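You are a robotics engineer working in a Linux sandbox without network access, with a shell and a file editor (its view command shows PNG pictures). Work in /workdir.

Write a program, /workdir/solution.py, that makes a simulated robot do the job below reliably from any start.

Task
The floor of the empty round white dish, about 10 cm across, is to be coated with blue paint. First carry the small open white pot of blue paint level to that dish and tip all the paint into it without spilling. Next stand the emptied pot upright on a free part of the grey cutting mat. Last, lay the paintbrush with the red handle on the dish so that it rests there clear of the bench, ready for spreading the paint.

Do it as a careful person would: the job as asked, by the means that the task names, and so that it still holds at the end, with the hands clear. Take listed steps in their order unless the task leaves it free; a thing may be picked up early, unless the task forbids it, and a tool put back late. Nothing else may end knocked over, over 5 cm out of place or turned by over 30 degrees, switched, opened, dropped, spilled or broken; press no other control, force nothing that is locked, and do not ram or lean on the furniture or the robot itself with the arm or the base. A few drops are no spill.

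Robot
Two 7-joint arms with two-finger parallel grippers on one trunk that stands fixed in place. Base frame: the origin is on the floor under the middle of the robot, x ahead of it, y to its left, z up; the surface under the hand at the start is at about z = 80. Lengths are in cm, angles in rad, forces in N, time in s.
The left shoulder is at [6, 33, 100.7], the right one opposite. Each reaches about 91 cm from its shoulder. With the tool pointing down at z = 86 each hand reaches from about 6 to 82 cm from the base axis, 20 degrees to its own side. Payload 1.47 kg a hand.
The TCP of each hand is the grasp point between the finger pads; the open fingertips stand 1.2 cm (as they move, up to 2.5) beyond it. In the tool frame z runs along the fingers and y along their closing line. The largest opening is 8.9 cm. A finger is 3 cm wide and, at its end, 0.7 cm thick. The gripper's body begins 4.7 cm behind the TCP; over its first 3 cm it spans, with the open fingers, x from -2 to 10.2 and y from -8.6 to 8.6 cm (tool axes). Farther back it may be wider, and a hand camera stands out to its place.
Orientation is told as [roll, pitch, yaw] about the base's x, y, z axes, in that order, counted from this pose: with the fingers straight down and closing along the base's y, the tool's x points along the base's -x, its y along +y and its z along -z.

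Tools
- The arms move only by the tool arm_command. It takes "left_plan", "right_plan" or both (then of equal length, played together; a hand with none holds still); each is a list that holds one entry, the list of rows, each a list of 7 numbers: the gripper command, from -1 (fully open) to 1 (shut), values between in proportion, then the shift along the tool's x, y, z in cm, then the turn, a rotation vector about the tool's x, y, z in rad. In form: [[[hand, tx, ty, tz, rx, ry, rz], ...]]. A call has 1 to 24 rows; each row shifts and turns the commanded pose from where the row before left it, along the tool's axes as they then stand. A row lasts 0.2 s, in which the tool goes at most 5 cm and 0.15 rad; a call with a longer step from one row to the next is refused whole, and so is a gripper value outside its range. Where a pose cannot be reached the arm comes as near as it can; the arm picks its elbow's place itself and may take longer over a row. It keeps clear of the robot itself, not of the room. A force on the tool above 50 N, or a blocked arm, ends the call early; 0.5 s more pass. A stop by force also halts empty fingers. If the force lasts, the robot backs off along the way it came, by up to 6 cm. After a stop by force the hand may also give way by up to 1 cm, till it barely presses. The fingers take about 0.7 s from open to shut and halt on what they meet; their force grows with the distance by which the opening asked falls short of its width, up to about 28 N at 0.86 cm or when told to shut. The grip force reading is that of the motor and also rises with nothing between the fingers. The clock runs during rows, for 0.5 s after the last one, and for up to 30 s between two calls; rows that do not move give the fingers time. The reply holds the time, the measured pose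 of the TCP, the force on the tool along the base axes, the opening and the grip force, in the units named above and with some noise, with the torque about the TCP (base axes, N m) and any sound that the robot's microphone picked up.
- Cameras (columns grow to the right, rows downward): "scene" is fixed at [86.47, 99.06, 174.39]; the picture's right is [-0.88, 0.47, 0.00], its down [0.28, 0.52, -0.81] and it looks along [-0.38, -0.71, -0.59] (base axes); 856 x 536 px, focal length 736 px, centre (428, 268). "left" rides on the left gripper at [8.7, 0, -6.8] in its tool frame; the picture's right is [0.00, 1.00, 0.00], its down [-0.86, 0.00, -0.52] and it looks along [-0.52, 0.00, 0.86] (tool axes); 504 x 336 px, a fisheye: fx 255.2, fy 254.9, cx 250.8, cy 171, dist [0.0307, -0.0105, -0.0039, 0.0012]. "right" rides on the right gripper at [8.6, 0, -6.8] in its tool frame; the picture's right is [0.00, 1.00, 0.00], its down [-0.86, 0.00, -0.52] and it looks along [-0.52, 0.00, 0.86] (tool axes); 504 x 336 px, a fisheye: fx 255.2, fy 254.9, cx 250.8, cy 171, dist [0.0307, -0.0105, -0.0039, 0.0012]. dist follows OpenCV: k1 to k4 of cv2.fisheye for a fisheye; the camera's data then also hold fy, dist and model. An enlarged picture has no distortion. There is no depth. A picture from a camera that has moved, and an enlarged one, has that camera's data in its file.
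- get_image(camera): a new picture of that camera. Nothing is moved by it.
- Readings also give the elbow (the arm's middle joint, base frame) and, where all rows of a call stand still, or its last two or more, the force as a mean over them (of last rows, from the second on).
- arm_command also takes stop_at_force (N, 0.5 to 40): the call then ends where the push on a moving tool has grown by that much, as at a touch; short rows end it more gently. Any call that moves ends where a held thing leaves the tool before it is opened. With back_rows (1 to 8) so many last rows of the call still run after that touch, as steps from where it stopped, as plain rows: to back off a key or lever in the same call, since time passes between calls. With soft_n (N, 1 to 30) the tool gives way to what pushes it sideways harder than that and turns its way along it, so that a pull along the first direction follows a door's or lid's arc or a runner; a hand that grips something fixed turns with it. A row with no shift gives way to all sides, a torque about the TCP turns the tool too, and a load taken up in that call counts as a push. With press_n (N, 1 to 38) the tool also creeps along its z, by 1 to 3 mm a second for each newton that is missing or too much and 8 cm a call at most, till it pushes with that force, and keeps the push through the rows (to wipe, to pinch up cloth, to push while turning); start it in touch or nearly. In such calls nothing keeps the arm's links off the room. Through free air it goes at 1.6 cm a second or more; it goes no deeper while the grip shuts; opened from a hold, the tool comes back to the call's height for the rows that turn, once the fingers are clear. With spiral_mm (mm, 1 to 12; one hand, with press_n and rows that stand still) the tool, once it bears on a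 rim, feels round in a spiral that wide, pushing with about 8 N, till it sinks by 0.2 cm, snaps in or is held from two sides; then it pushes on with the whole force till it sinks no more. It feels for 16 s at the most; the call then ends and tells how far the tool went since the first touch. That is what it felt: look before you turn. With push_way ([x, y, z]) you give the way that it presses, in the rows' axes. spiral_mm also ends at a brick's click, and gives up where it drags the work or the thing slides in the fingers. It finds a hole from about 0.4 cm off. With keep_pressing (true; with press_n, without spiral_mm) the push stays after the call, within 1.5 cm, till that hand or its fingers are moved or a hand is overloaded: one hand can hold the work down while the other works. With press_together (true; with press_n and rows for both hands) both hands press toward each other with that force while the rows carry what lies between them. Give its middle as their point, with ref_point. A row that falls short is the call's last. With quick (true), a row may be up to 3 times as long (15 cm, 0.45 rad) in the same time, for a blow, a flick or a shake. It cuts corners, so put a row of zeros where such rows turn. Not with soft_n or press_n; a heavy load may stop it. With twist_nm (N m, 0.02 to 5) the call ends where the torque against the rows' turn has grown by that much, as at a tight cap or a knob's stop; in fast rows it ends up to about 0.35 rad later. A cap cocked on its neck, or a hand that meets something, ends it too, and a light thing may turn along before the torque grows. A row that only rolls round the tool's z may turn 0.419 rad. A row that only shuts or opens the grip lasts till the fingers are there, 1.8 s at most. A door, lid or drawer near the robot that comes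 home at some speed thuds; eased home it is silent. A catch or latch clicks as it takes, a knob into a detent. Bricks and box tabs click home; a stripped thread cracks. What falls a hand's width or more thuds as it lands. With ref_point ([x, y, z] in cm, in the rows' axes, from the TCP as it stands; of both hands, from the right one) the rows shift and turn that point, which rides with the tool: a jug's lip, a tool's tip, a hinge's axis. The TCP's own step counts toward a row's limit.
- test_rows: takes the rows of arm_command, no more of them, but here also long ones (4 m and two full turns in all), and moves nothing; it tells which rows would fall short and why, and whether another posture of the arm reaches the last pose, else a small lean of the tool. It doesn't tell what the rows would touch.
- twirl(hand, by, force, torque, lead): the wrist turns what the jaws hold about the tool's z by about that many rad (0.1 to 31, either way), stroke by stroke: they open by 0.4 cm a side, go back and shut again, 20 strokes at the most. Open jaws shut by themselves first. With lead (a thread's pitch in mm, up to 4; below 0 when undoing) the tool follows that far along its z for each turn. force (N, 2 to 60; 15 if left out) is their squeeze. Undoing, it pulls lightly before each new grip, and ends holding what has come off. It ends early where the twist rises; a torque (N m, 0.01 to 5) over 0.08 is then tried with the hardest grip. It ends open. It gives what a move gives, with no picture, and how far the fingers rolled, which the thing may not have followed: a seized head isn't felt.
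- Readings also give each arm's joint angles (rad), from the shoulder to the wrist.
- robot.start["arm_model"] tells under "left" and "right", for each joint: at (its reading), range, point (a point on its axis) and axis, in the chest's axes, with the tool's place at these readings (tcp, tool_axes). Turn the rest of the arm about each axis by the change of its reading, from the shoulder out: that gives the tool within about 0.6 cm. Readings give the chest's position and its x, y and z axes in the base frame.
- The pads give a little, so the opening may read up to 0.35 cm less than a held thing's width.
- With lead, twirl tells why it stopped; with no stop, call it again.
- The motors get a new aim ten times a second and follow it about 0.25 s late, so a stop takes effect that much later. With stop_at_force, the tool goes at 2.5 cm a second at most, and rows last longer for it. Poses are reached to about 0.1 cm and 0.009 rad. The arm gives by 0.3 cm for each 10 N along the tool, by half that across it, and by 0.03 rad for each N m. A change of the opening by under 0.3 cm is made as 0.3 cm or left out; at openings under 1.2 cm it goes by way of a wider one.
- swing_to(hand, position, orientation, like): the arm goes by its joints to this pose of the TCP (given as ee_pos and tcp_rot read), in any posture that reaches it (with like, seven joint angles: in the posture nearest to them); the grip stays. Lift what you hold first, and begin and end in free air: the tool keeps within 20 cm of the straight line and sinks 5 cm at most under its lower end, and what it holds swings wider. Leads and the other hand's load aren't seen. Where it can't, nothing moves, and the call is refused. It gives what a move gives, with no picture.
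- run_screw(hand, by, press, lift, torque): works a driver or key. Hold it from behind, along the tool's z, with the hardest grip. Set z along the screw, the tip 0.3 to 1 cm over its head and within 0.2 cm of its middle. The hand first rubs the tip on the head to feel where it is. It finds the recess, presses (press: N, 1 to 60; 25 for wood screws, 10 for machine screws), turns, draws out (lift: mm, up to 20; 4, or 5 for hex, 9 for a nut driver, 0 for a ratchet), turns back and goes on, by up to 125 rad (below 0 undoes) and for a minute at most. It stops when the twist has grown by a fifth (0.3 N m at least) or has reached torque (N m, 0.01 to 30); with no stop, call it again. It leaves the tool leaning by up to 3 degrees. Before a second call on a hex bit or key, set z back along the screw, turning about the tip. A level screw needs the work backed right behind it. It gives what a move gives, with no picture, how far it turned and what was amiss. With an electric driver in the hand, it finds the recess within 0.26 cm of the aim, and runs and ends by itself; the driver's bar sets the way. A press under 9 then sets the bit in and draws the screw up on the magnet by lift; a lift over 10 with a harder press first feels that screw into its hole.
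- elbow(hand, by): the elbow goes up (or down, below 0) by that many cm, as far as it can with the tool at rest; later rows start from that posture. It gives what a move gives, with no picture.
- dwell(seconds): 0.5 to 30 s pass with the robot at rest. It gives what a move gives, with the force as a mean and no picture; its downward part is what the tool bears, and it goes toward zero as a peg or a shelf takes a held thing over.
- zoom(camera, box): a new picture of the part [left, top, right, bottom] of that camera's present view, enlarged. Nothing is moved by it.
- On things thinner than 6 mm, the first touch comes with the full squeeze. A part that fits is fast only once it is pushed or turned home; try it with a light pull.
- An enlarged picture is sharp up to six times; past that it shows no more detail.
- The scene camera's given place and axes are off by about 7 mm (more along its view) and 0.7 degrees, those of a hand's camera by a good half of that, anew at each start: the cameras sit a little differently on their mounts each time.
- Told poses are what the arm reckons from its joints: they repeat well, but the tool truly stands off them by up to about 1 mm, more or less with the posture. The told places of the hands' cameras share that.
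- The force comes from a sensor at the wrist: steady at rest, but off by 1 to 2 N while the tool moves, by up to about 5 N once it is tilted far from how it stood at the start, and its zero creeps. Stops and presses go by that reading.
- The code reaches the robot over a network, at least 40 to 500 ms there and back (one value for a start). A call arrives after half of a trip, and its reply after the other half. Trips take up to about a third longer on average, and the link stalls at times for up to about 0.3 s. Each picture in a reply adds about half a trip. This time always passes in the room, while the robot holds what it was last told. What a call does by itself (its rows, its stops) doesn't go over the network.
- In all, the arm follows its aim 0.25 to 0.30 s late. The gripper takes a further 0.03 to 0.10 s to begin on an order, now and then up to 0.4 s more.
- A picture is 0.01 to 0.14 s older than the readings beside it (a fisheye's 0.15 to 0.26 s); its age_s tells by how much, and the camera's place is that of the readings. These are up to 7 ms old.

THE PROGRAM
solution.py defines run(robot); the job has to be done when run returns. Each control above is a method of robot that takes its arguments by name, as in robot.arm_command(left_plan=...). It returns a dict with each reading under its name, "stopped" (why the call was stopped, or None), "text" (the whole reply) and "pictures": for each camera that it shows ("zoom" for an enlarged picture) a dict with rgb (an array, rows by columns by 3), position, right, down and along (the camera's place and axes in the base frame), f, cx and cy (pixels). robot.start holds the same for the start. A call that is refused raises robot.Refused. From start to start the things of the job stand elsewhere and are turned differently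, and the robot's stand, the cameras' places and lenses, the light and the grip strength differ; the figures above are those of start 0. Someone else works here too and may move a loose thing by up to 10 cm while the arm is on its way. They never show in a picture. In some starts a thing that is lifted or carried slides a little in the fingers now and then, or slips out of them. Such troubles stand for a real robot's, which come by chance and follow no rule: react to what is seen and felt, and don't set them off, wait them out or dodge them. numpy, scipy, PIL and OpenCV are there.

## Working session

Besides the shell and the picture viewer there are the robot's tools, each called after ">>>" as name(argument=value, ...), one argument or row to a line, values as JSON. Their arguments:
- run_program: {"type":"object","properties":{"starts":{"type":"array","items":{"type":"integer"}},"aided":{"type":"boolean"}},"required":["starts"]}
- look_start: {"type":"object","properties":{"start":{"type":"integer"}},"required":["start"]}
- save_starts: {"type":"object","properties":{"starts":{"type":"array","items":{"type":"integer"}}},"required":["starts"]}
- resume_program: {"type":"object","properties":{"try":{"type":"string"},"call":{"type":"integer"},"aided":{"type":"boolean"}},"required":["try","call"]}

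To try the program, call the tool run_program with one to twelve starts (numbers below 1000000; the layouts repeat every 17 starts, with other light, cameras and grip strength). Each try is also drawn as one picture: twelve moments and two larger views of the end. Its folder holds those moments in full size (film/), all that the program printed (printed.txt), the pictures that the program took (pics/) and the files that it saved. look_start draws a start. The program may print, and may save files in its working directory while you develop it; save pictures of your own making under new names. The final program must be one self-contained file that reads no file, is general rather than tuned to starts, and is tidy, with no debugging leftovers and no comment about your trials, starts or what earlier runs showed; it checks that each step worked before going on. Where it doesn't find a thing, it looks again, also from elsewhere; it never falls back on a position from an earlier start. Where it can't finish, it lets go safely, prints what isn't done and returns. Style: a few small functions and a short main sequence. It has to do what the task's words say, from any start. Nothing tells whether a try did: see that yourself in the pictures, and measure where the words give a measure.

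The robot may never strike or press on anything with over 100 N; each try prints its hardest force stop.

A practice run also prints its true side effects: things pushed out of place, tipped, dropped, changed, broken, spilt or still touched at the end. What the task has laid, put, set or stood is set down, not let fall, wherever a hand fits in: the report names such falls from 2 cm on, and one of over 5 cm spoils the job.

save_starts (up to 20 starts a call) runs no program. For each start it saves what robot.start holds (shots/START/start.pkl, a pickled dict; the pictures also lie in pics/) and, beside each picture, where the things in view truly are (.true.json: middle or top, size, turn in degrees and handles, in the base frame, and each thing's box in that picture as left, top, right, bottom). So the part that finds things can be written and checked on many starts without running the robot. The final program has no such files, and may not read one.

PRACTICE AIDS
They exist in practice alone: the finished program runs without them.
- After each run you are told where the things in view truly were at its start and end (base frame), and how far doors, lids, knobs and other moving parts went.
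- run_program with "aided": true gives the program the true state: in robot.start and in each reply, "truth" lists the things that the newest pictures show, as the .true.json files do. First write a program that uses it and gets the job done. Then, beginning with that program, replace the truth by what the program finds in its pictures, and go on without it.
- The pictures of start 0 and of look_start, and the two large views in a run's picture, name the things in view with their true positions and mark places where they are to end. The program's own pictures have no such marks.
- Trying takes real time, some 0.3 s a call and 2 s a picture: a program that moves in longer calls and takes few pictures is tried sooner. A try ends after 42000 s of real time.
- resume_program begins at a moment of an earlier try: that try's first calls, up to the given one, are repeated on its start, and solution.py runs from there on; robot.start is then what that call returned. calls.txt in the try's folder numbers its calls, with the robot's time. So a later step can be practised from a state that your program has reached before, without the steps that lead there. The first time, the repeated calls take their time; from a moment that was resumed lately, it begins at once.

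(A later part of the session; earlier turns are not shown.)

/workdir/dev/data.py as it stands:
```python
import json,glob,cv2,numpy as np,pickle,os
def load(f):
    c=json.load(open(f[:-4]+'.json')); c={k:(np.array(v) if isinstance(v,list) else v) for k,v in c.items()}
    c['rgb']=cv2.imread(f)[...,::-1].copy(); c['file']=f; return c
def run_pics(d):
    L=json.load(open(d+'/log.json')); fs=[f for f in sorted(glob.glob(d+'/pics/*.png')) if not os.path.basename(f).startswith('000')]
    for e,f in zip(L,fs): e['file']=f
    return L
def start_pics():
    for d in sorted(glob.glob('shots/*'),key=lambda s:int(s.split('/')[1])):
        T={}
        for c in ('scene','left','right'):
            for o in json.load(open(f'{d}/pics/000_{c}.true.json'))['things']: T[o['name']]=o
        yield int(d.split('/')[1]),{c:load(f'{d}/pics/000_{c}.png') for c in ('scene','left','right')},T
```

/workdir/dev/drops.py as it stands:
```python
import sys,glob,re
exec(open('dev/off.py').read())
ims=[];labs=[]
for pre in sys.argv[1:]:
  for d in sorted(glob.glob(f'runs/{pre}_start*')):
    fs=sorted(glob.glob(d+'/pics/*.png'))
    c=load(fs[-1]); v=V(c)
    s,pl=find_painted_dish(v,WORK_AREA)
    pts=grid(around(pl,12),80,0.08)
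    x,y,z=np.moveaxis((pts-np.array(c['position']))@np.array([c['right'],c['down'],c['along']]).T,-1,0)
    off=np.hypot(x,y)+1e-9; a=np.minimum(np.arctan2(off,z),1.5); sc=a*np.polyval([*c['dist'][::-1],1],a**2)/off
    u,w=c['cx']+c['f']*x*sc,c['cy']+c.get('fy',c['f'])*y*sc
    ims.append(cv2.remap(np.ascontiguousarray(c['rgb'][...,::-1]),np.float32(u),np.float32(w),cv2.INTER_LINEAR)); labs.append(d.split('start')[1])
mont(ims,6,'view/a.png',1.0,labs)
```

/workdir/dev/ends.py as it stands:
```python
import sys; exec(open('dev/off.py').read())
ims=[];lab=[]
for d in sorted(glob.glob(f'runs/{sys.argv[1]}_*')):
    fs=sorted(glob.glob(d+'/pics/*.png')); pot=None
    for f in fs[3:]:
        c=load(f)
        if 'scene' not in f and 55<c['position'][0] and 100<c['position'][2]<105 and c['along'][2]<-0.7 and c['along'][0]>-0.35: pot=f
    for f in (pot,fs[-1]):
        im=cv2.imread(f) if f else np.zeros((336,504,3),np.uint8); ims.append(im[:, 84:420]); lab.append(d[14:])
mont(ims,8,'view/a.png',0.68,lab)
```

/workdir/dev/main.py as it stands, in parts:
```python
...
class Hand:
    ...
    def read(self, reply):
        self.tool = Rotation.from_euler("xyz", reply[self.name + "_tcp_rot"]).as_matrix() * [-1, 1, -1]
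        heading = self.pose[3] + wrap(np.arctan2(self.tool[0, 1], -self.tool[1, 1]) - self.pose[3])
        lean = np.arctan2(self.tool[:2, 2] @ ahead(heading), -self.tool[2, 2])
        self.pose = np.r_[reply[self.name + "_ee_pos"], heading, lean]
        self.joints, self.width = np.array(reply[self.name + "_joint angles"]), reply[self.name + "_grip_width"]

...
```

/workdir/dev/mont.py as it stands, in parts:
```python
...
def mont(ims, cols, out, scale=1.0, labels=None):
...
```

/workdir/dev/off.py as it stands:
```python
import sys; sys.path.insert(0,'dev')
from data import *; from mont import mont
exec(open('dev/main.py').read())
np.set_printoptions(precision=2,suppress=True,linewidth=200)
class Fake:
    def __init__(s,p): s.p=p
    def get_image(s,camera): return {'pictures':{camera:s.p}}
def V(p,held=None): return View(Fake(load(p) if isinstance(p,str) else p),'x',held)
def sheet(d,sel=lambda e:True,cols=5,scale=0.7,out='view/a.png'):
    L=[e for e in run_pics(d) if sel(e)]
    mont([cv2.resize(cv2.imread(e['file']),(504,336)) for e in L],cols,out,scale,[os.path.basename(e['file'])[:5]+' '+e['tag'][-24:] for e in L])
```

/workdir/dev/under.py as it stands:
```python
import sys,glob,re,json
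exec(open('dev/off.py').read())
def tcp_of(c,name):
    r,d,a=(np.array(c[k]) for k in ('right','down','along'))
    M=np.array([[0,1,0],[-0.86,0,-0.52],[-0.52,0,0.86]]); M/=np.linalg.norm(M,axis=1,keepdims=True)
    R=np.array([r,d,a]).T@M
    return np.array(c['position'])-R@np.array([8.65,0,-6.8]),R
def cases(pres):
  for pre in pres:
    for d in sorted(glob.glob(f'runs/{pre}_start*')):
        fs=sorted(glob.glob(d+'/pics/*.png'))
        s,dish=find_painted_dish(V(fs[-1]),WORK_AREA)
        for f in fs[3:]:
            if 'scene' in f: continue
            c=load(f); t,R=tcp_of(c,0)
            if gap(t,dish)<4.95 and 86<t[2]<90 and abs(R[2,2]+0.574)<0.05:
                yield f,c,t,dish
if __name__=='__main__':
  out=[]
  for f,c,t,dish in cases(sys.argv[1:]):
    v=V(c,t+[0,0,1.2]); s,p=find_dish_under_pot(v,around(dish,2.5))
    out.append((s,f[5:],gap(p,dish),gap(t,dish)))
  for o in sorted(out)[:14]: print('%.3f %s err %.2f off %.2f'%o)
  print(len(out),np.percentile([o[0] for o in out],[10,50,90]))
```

```bash
cd /workdir; python3 dev/under.py 022 | tail -16; python3 dev/ends.py 022; cp view/a.png view/ends.png; cut -c1-60 runs/022_start146/calls.txt | sed -n 18,50p | tr '\n' ';'; python3 - <<'E'
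exec(open('dev/off.py').read())
fs=sorted(glob.glob('runs/022_start146/pics/*.png'))[6:18]
fs2=sorted(glob.glob('runs/022_start148/pics/*.png'))[11:15]
mont([cv2.resize(cv2.imread(f),(504,336)) for f in fs+fs2],4,'view/b.png',0.85,[f[14:].replace('pics/','') for f in fs+fs2])
E
```

```text
0.198 022_start149/pics/037_right.png err 0.72 off 3.75
0.219 022_start146/pics/067_left.png err 0.11 off 1.64
0.234 022_start143/pics/032_right.png err 0.11 off 3.50
0.236 022_start39114/pics/038_right.png err 0.30 off 2.21
0.242 022_start150/pics/037_right.png err 0.80 off 2.32
0.262 022_start145/pics/036_left.png err 0.80 off 4.06
0.264 022_start147/pics/037_right.png err 0.81 off 3.27
0.265 022_start151/pics/037_left.png err 0.66 off 3.30
0.276 022_start148/pics/036_left.png err 0.43 off 3.46
0.285 022_start144/pics/036_right.png err 0.18 off 2.75
0.294 022_start68447/pics/037_left.png err 0.11 off 2.18
0.306 022_start152/pics/037_left.png err 0.46 off 3.49
12 [0.22 0.26 0.29]
18 23.4 s arm_command;19 24.8 s arm_command;20 26.9 s arm_command;21 26.9 s get_image;22 29.6 s arm_command;23 29.7 s get_image;24 31.3 s arm_command;25 33.5 s arm_command;26 35.5 s arm_command;27 37.1 s arm_command;28 37.2 s get_image;29 37.4 s get_image;30 41.3 s arm_command;31 42.2 s swing_to;32 43.4 s arm_command;33 43.5 s test_rows;34 44.5 s arm_command;35 45.8 s arm_command;36 45.8 s get_image;37 47.2 s arm_command;38 49.5 s arm_command;39 49.6 s get_image;40 51.0 s arm_command;41 53.6 s arm_command;42 54.8 s arm_command;43 54.9 s get_image;44 56.4 s arm_command;45 58.2 s arm_command;46 60.0 s arm_command;47 60.1 s get_image;48 62.8 s arm_command;49 62.9 s get_image;50 63.3 s test_rows;
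```

View /workdir/view/ends.png

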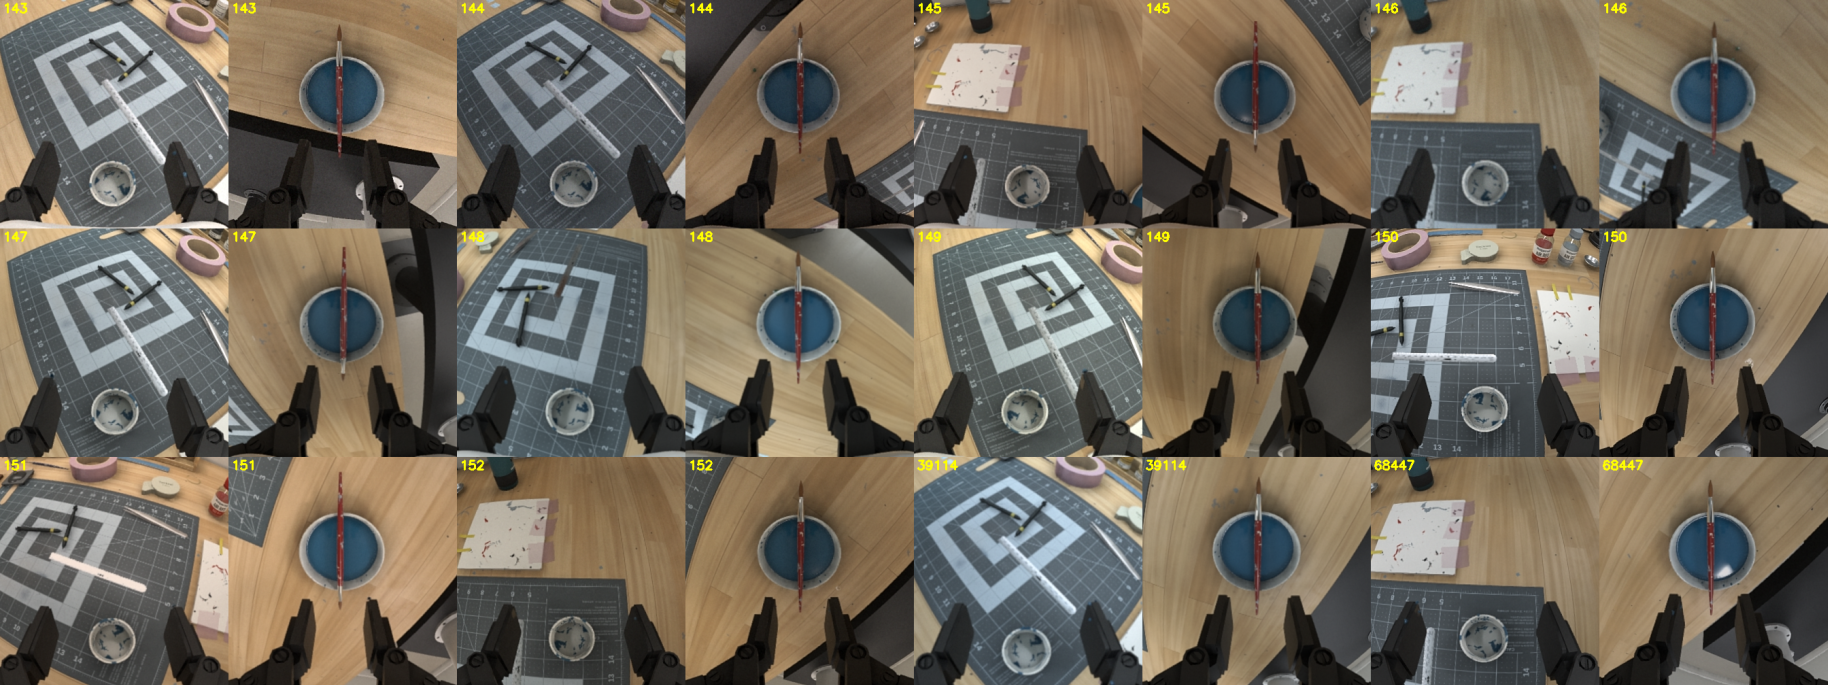

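View /workdir/view/b.png

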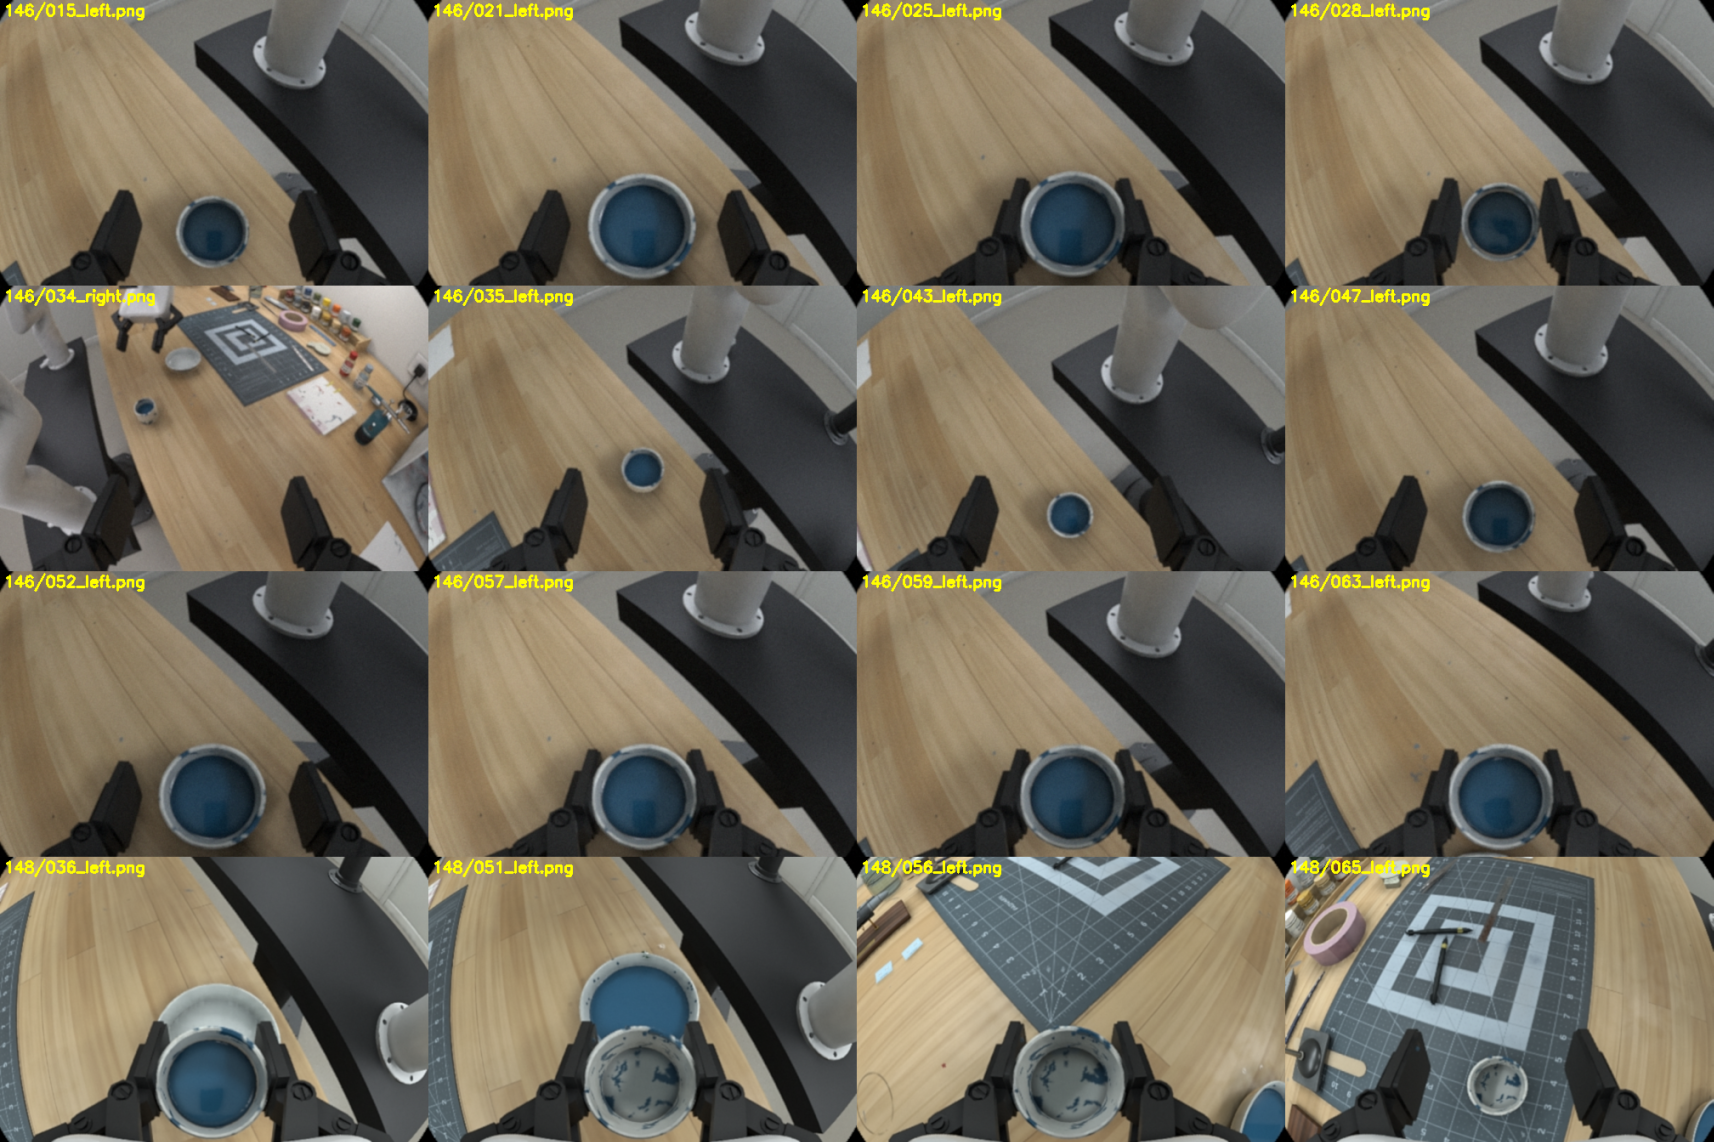

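>>> run_program(
  starts=[153,154,155,156,157,158,159,160,161,162,163,164],
)

```text
start 153: the program ran to its end; ended at 148 s after 83 calls; force stops 0; side effects: none; picture: runs/023_start153/film.png
truly, at the start (base frame, cm): blue paint pot middle [37.5, -29.5, 82.0], turned -106.0 degrees; white dish middle [25.4, 5.4, 81.2], turned 12.0 degrees; cutting mat top [64.0, -5.0, 80.2], turned -90.0 degrees; red paintbrush middle [30.2, 30.6, 80.3], turned 122.0 degrees; steel rule middle [63.5, -15.0, 80.2], turned -90.0 degrees; lilac tape piece middle [61.2, -33.1, 80.7], its own corners [[59.0, -31.4, 81.3], [59.1, -35.0, 81.2], [63.6, -34.8, 80.6], [63.4, -31.2, 80.6]], 100% lying open; model torpedo middle [67.2, -1.8, 80.6], turned -77.0 degrees
truly, at the end (base frame, cm): blue paint pot middle [56.4, -21.5, 82.2], turned -55.0 degrees; white dish middle [25.4, 5.4, 81.2], turned 12.0 degrees; cutting mat top [64.0, -5.0, 80.2], turned -90.0 degrees; red paintbrush middle [25.7, 4.8, 82.8], turned 116.0 degrees; airbrush trigger middle [71.0, -50.8, 94.3], slid to -0.0 (shut 0.0, open 0.4); lilac tape piece middle [61.1, -42.8, 80.7], its own corners [[58.9, -41.1, 81.3], [59.0, -44.7, 81.3], [63.5, -44.5, 80.6], [63.3, -40.9, 80.6]], 100% lying open; airbrush power button middle [68.6, -51.4, 86.6], slid to -0.0 (shut 0.0, open 0.2); mixer power button middle [67.3, 53.2, 84.2], slid to -0.0 (shut 0.0, open 0.2); lilac tape piece middle [61.3, -38.0, 80.7], its own corners [[59.3, -36.1, 81.2], [59.0, -39.7, 81.3], [63.5, -40.0, 80.6], [63.7, -36.4, 80.6]], 100% lying open
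truly, parts that move: mixer power button slides from 0 (shut) to 2 (open) mm: -0 at the start, -0 to -0 on the way, -0 at the end; airbrush trigger slides from 0 (shut) to 4 (open) mm: -0 at the start, -0 to -0 on the way, -0 at the end; tweezers leg turns from 4 (shut) to 0 (open) degrees: 4.2 at the start, 4.2 to 4.2 on the way, 4.2 at the end; airbrush power button slides from 0 (shut) to 2 (open) mm: -0 at the start, -0 to -0 on the way, -0 at the end
Done.

start 154: the program ran to its end; ended at 152 s after 89 calls; force stops 0; side effects: none; picture: runs/023_start154/film.png
truly, at the start (base frame, cm): blue paint pot middle [37.4, -23.5, 82.0], turned -49.0 degrees; white dish middle [50.1, -3.2, 81.2], turned 179.0 degrees; cutting mat top [74.0, 0.0, 80.2], turned -90.0 degrees; red paintbrush middle [47.9, 44.7, 80.3], turned 171.0 degrees
truly, at the end (base frame, cm): blue paint pot middle [65.7, -17.4, 82.2], turned -9.0 degrees; white dish middle [50.1, -3.2, 81.2], turned 179.0 degrees; cutting mat top [74.0, 0.0, 80.2], turned -90.0 degrees; red paintbrush middle [49.8, -4.0, 82.8], turned 117.0 degrees
truly, parts that move: tweezers leg turns from 4 (shut) to 0 (open) degrees: 4.2 at the start, 4.2 to 4.2 on the way, 4.2 at the end; holder arm turns from -100 (shut) to 100 (open) degrees: 0 at the start, 0 to 0 on the way, 0 at the end; mixer power button slides from 0 (shut) to 2 (open) mm: -0 at the start, -0 to -0 on the way, -0 at the end
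Done.

start 155: the program ran to its end; ended at 153 s after 84 calls; force stops 0; side effects: none; picture: runs/023_start155/film.png
truly, at the start (base frame, cm): blue paint pot middle [47.0, -24.9, 82.0], turned 105.0 degrees; white dish middle [30.9, -11.9, 81.2], turned -138.0 degrees; cutting mat top [69.0, 0.0, 80.2], turned -90.0 degrees; red paintbrush middle [41.3, 16.2, 80.3], turned 77.0 degrees
truly, at the end (base frame, cm): blue paint pot middle [61.1, -16.2, 82.2], turned 65.0 degrees; white dish middle [30.9, -11.9, 81.2], turned -138.0 degrees; cutting mat top [69.0, 0.0, 80.2], turned -90.0 degrees; red paintbrush middle [30.7, -12.6, 82.8], turned 41.0 degrees
truly, parts that move: airbrush trigger slides from 0 (shut) to 4 (open) mm: -0 at the start, -0 to -0 on the way, -0 at the end; tweezers leg turns from 4 (shut) to 0 (open) degrees: 4.2 at the start, 4.2 to 4.2 on the way, 4.2 at the end
Done.

start 156: the program ran to its end; ended at 144 s after 83 calls; force stops 0; side effects: none; picture: runs/023_start156/film.png
truly, at the start (base frame, cm): blue paint pot middle [34.7, -3.3, 82.0], turned 68.0 degrees; white dish middle [36.6, 13.3, 81.2], turned 26.0 degrees; cutting mat top [74.0, 5.0, 80.2], turned -90.0 degrees; red paintbrush middle [42.5, 29.2, 80.3], turned 116.0 degrees
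truly, at the end (base frame, cm): blue paint pot middle [65.9, -11.0, 82.2], turned 38.0 degrees; white dish middle [36.6, 13.3, 81.2], turned 26.0 degrees; cutting mat top [74.0, 5.0, 80.2], turned -90.0 degrees; red paintbrush middle [36.7, 12.8, 82.8], turned 91.0 degrees
truly, parts that move: tweezers leg turns from 4 (shut) to 0 (open) degrees: 4.2 at the start, 4.2 to 4.2 on the way, 4.2 at the end; airbrush power button slides from 0 (shut) to 2 (open) mm: -0 at the start, -0 to -0 on the way, -0 at the end
Done.

start 157: the program ran to its end; ended at 141 s after 82 calls; force stops 0; side effects: none; picture: runs/023_start157/film.png
truly, at the start (base frame, cm): blue paint pot middle [41.5, -10.1, 82.0], turned 36.0 degrees; white dish middle [31.4, 8.4, 81.2], turned -143.0 degrees; cutting mat top [69.0, 0.0, 80.2], turned -90.0 degrees; red paintbrush middle [51.3, 31.4, 80.3], turned 25.0 degrees
truly, at the end (base frame, cm): blue paint pot middle [61.2, -15.7, 82.2], turned 93.0 degrees; white dish middle [31.4, 8.4, 81.2], turned -143.0 degrees; cutting mat top [69.0, 0.0, 80.2], turned -90.0 degrees; red paintbrush middle [31.2, 8.4, 82.8], turned -16.0 degrees
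truly, parts that move: tweezers leg turns from 4 (shut) to 0 (open) degrees: 4.2 at the start, 4.2 to 4.2 on the way, 4.2 at the end; holder arm turns from -100 (shut) to 100 (open) degrees: 0 at the start, 0 to 0 on the way, 0 at the end; holder clip turns from 0 (shut) to 26 (open) degrees: -0 at the start, -0 to -0 on the way, -0 at the end
Done.

start 158: the program ran to its end; ended at 154 s after 86 calls; force stops 0; side effects: none; picture: runs/023_start158/film.png
truly, at the start (base frame, cm): blue paint pot middle [34.9, -11.9, 82.0], turned -43.0 degrees; white dish middle [33.9, 20.7, 81.2], turned -36.0 degrees; cutting mat top [69.0, 0.0, 80.2], turned -90.0 degrees; red paintbrush middle [38.3, 40.9, 80.3], turned -14.0 degrees
truly, at the end (base frame, cm): blue paint pot middle [61.5, -17.0, 82.2], turned -8.0 degrees; white dish middle [33.9, 20.7, 81.2], turned -36.0 degrees; cutting mat top [69.0, 0.0, 80.2], turned -90.0 degrees; red paintbrush middle [33.3, 21.1, 82.8], turned -50.0 degrees
truly, parts that move: tweezers leg turns from 4 (shut) to 0 (open) degrees: 4.2 at the start, 4.2 to 4.2 on the way, 4.2 at the end; mixer power button slides from 0 (shut) to 2 (open) mm: -0 at the start, -0 to -0 on the way, -0 at the end
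Done.

start 159: the program ran to its end; ended at 142 s after 84 calls; force stops 0; side effects: none; picture: runs/023_start159/film.png
truly, at the start (base frame, cm): blue paint pot middle [30.4, -25.1, 82.0], turned -98.0 degrees; white dish middle [40.6, 2.9, 81.2], turned -80.0 degrees; cutting mat top [69.0, -5.0, 80.2], turned -90.0 degrees; red paintbrush middle [51.5, 16.6, 80.3], turned -91.0 degrees
truly, at the end (base frame, cm): blue paint pot middle [61.1, -20.6, 82.2], turned -63.0 degrees; white dish middle [40.6, 2.9, 81.2], turned -80.0 degrees; cutting mat top [69.0, -5.0, 80.2], turned -90.0 degrees; red paintbrush middle [40.3, 2.8, 82.7], turned -112.0 degrees
truly, parts that move: tweezers leg turns from 4 (shut) to 0 (open) degrees: 4.2 at the start, 4.2 to 4.2 on the way, 4.2 at the end; holder arm turns from -100 (shut) to 100 (open) degrees: 0 at the start, 0 to 0 on the way, 0 at the end; holder clip turns from 0 (shut) to 26 (open) degrees: -0 at the start, -0 to -0 on the way, -0 at the end; mixer power button slides from 0 (shut) to 2 (open) mm: -0 at the start, -0 to -0 on the way, -0 at the end
Done.

start 160: the program ran to its end; ended at 155 s after 84 calls; force stops 0; side effects: none; picture: runs/023_start160/film.png
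truly, at the start (base frame, cm): blue paint pot middle [44.7, -19.7, 82.0], turned -166.0 degrees; white dish middle [32.1, -15.8, 81.2], turned -46.0 degrees; cutting mat top [69.0, -5.0, 80.2], turned -90.0 degrees; red paintbrush middle [45.7, 14.6, 80.3], turned 52.0 degrees
truly, at the end (base frame, cm): blue paint pot middle [61.2, -21.1, 82.2], turned 136.0 degrees; white dish middle [32.1, -15.8, 81.2], turned -46.0 degrees; cutting mat top [69.0, -5.0, 80.2], turned -90.0 degrees; red paintbrush middle [31.6, -16.4, 82.8], turned 15.0 degrees
truly, parts that move: tweezers leg turns from 4 (shut) to 0 (open) degrees: 4.2 at the start, 4.2 to 4.2 on the way, 4.2 at the end; airbrush trigger slides from 0 (shut) to 4 (open) mm: -0 at the start, -0 to -0 on the way, -0 at the end; holder arm turns from -100 (shut) to 100 (open) degrees: 0 at the start, 0 to 0 on the way, 0 at the end
Done.

start 161: the program ran to its end; ended at 149 s after 85 calls; force stops 0; side effects: none; picture: runs/023_start161/film.png
truly, at the start (base frame, cm): blue paint pot middle [29.4, -31.7, 82.0], turned -155.0 degrees; white dish middle [27.9, -9.0, 81.2], turned -112.0 degrees; cutting mat top [64.0, 0.0, 80.2], turned -90.0 degrees; red paintbrush middle [34.3, 41.3, 80.3], turned -145.0 degrees; steel rule middle [63.5, -10.0, 80.2], turned -90.0 degrees; lilac tape piece middle [61.2, -28.1, 80.7], its own corners [[59.0, -26.4, 81.3], [59.1, -30.0, 81.2], [63.6, -29.8, 80.6], [63.4, -26.2, 80.6]], 100% lying open; lilac tape piece middle [61.3, -33.0, 80.7], its own corners [[59.3, -31.1, 81.2], [59.0, -34.7, 81.3], [63.5, -35.0, 80.6], [63.7, -31.4, 80.6]], 100% lying open
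truly, at the end (base frame, cm): blue paint pot middle [56.2, -16.2, 82.2], turned 163.0 degrees; white dish middle [27.9, -9.0, 81.2], turned -112.0 degrees; cutting mat top [64.0, 0.0, 80.2], turned -90.0 degrees; red paintbrush middle [28.0, -9.7, 82.8], turned 136.0 degrees; airbrush trigger middle [71.0, -45.8, 94.3], slid to -0.0 (shut 0.0, open 0.4); lilac tape piece middle [61.1, -37.8, 80.7], its own corners [[58.9, -36.1, 81.3], [59.0, -39.7, 81.3], [63.5, -39.5, 80.6], [63.3, -35.9, 80.6]], 100% lying open; airbrush power button middle [68.6, -46.4, 86.6], slid to -0.0 (shut 0.0, open 0.2)
truly, parts that move: mixer power button slides from 0 (shut) to 2 (open) mm: -0 at the start, -0 to -0 on the way, -0 at the end; airbrush trigger slides from 0 (shut) to 4 (open) mm: -0 at the start, -0 to -0 on the way, -0 at the end; tweezers leg turns from 4 (shut) to 0 (open) degrees: 4.2 at the start, 4.2 to 4.2 on the way, 4.2 at the end; airbrush power button slides from 0 (shut) to 2 (open) mm: -0 at the start, -0 to -0 on the way, -0 at the end
Done.

start 162: the program ran to its end; ended at 159 s after 86 calls; force stops 0; side effects: none; picture: runs/023_start162/film.png
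truly, at the start (base frame, cm): blue paint pot middle [29.4, -10.1, 82.0], turned -129.0 degrees; white dish middle [42.9, -6.8, 81.2], turned 120.0 degrees; cutting mat top [69.0, 5.0, 80.2], turned -90.0 degrees; red paintbrush middle [47.7, 25.5, 80.3], turned -98.0 degrees
truly, at the end (base frame, cm): blue paint pot middle [61.1, -10.0, 82.2], turned -85.0 degrees; white dish middle [42.9, -6.8, 81.2], turned 120.0 degrees; cutting mat top [69.0, 5.0, 80.2], turned -90.0 degrees; red paintbrush middle [43.7, -6.7, 82.8], turned -134.0 degrees
truly, parts that move: tweezers leg turns from 4 (shut) to 0 (open) degrees: 4.2 at the start, 4.2 to 4.2 on the way, 4.2 at the end; holder arm turns from -100 (shut) to 100 (open) degrees: 0 at the start, 0 to 0 on the way, 0 at the end; holder clip turns from 0 (shut) to 26 (open) degrees: -0 at the start, -0 to -0 on the way, -0 at the end
Done.

start 163: the program ran to its end; ended at 150 s after 86 calls; force stops 0; side effects: none; picture: runs/023_start163/film.png
truly, at the start (base frame, cm): blue paint pot middle [32.4, -20.2, 82.0], turned -101.0 degrees; white dish middle [46.9, -7.6, 81.2], turned 0.0 degrees; cutting mat top [69.0, -5.0, 80.2], turned -90.0 degrees; red paintbrush middle [44.7, 26.0, 80.3], turned -112.0 degrees
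truly, at the end (base frame, cm): blue paint pot middle [61.1, -23.0, 82.2], turned -64.0 degrees; white dish middle [46.9, -7.6, 81.2], turned -1.0 degrees; cutting mat top [69.0, -5.0, 80.2], turned -90.0 degrees; red paintbrush middle [47.3, -7.7, 82.8], turned -145.0 degrees
truly, parts that move: tweezers leg turns from 4 (shut) to 0 (open) degrees: 4.2 at the start, 4.2 to 4.2 on the way, 4.2 at the end; holder arm turns from -100 (shut) to 100 (open) degrees: 0 at the start, 0 to 0 on the way, 0 at the end; airbrush trigger slides from 0 (shut) to 4 (open) mm: -0 at the start, -0 to -0 on the way, -0 at the end; mixer power button slides from 0 (shut) to 2 (open) mm: -0 at the start, -0 to -0 on the way, -0 at the end
Done.

start 164: the program ran to its end; ended at 148 s after 89 calls; force stops 0; side effects: none; picture: runs/023_start164/film.png
truly, at the start (base frame, cm): blue paint pot middle [48.5, -36.9, 82.0], turned 161.0 degrees; white dish middle [32.1, -14.8, 81.2], turned 20.0 degrees; cutting mat top [69.0, 0.0, 80.2], turned -90.0 degrees; red paintbrush middle [45.3, 1.7, 80.3], turned 97.0 degrees; steel rule middle [68.5, -10.0, 80.2], turned -90.0 degrees; model torpedo middle [72.2, 3.2, 80.6], turned -77.0 degrees
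truly, at the end (base frame, cm): blue paint pot middle [61.3, -16.4, 82.2], turned 164.0 degrees; white dish middle [32.1, -14.8, 81.2], turned 20.0 degrees; cutting mat top [69.0, 0.0, 80.2], turned -90.0 degrees; red paintbrush middle [31.6, -15.3, 82.8], turned 74.0 degrees
truly, parts that move: airbrush trigger slides from 0 (shut) to 4 (open) mm: -0 at the start, -0 to -0 on the way, -0 at the end; tweezers leg turns from 4 (shut) to 0 (open) degrees: 4.2 at the start, 4.2 to 4.2 on the way, 4.2 at the end; airbrush power button slides from 0 (shut) to 2 (open) mm: -0 at the start, -0 to -0 on the way, -0 at the end
Done.
```

```bash
cd /workdir; python3 dev/ends.py 023; cp view/a.png view/ends.png; python3 dev/drops.py 022 023; cmp solution.py runs/023_start164/solution.py && echo "solution.py is the tested file"; grep -nE "open\(|truth|pickle|imwrite|start [0-9]|#" solution.py; python3 -m pyflakes solution.py 2>&1 | head
```

```text
solution.py is the tested file
64:# Seeing. Each finder searches an area (x0, y0, x1, y1) and returns (score, place); a score over 0 is a find.
243:# Moving
429:# The job
python3.13: No module named pyflakes
```

View /workdir/view/ends.png

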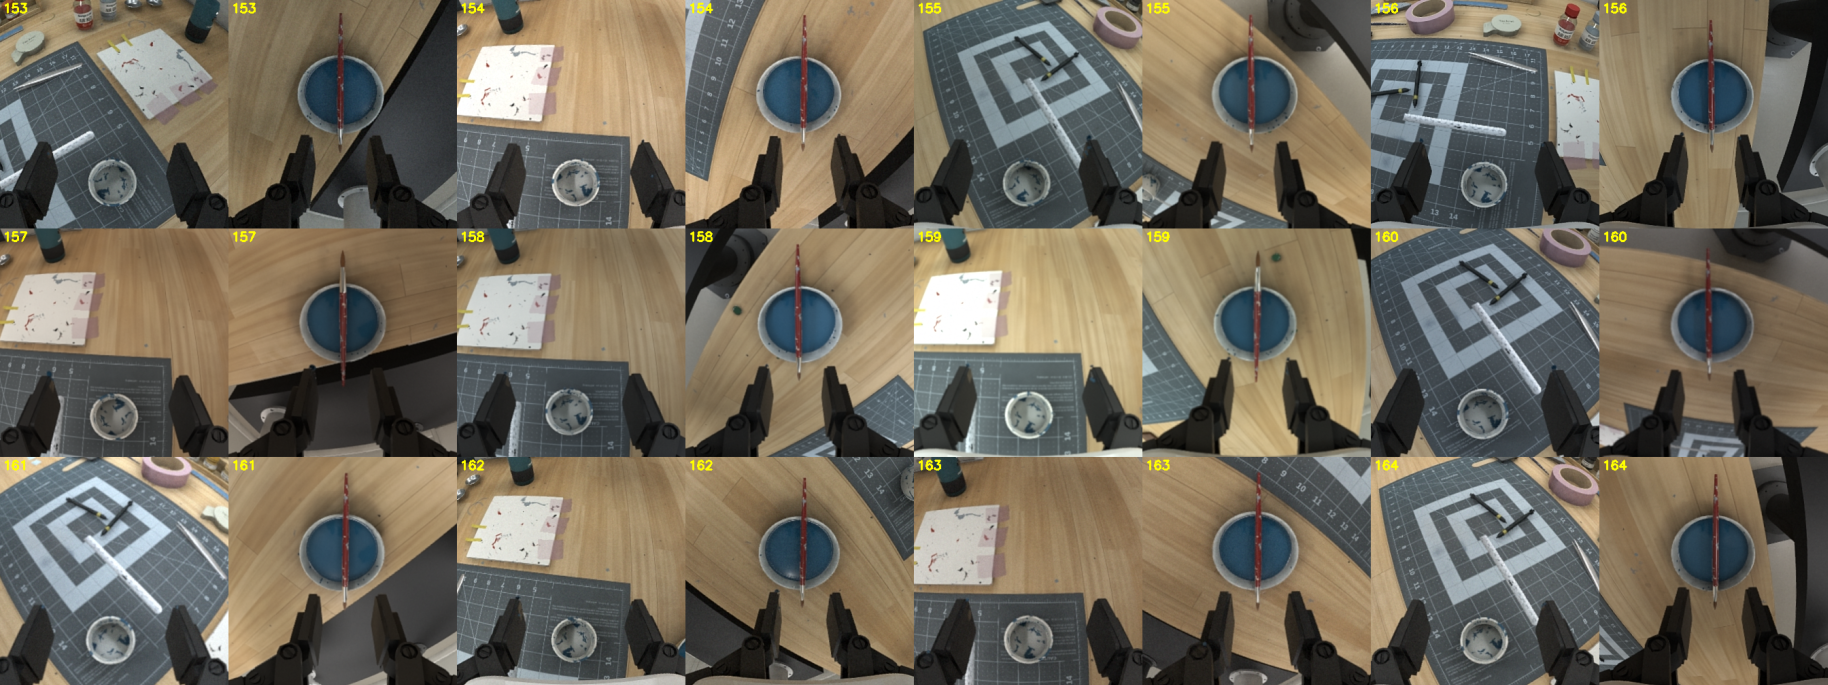

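View /workdir/view/a.png

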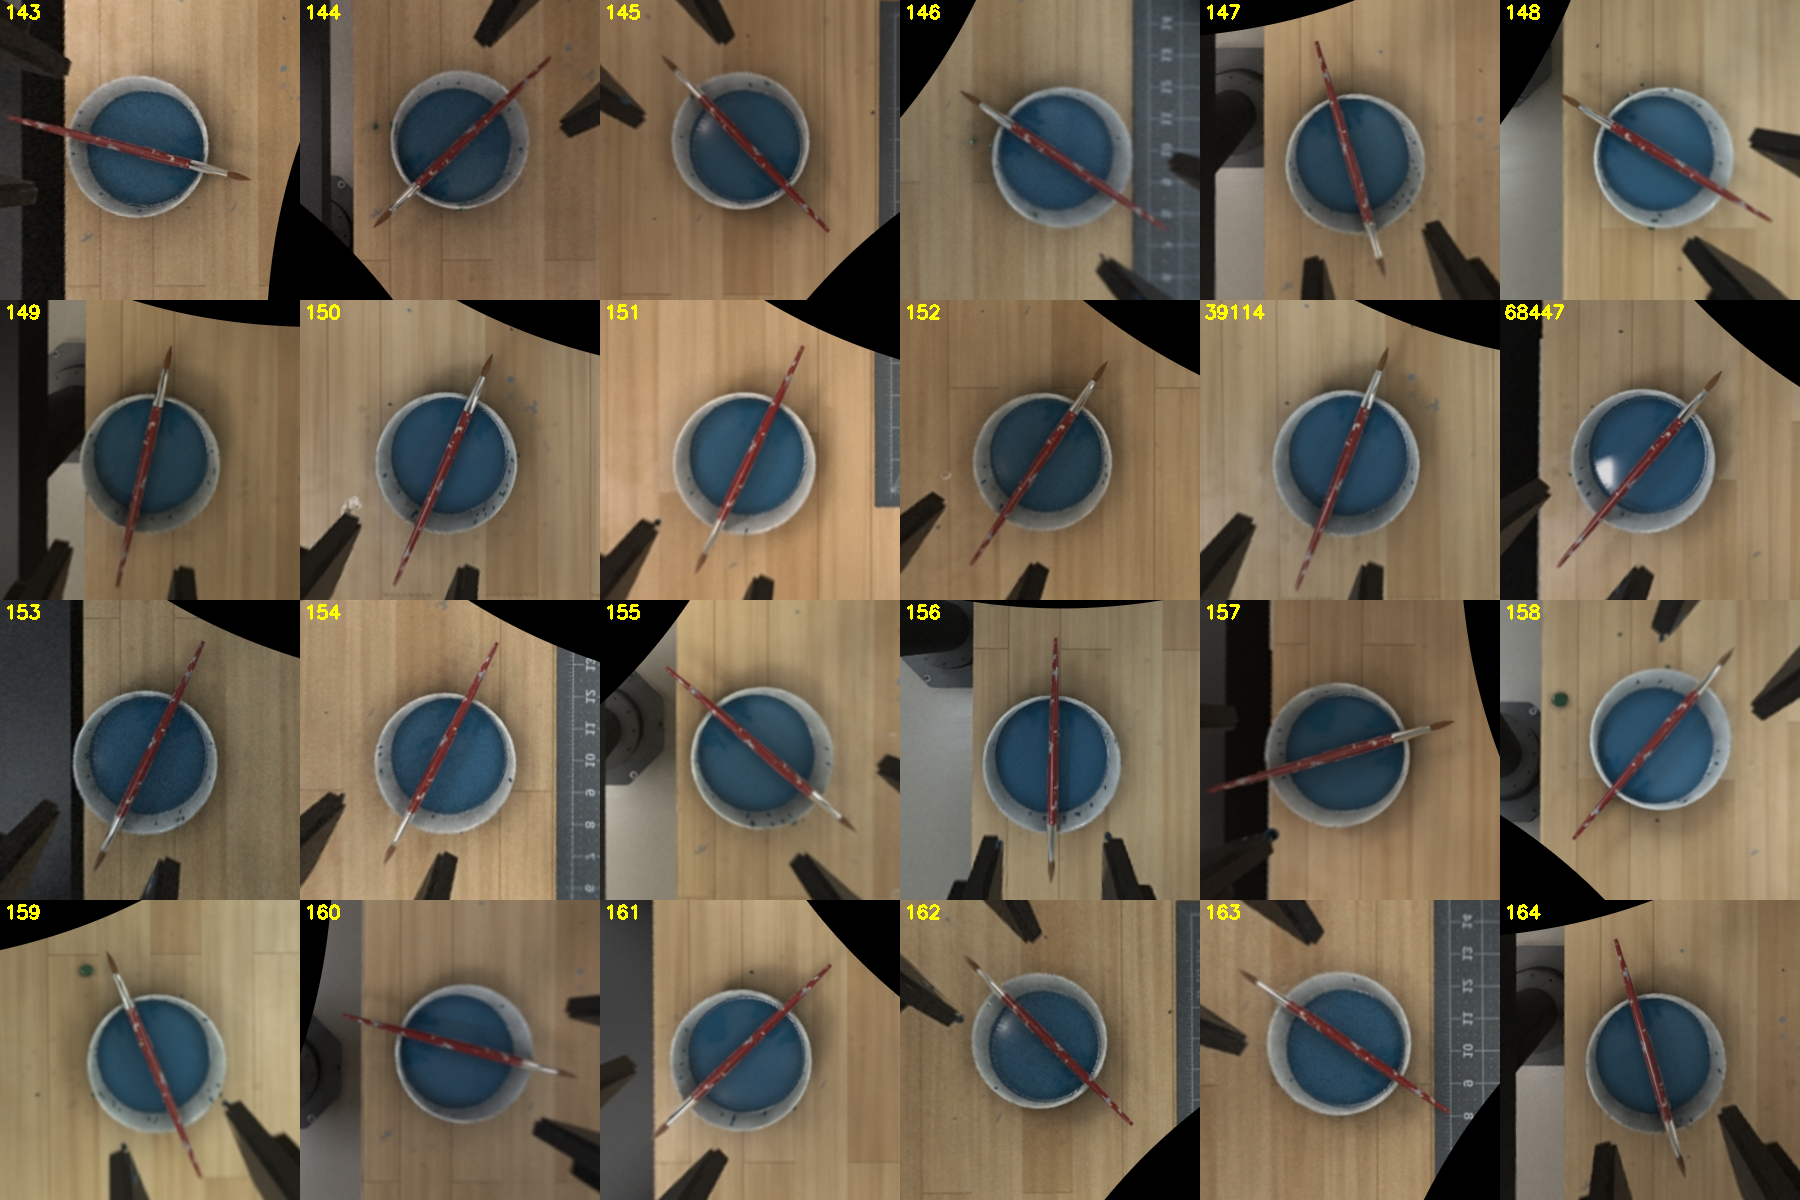

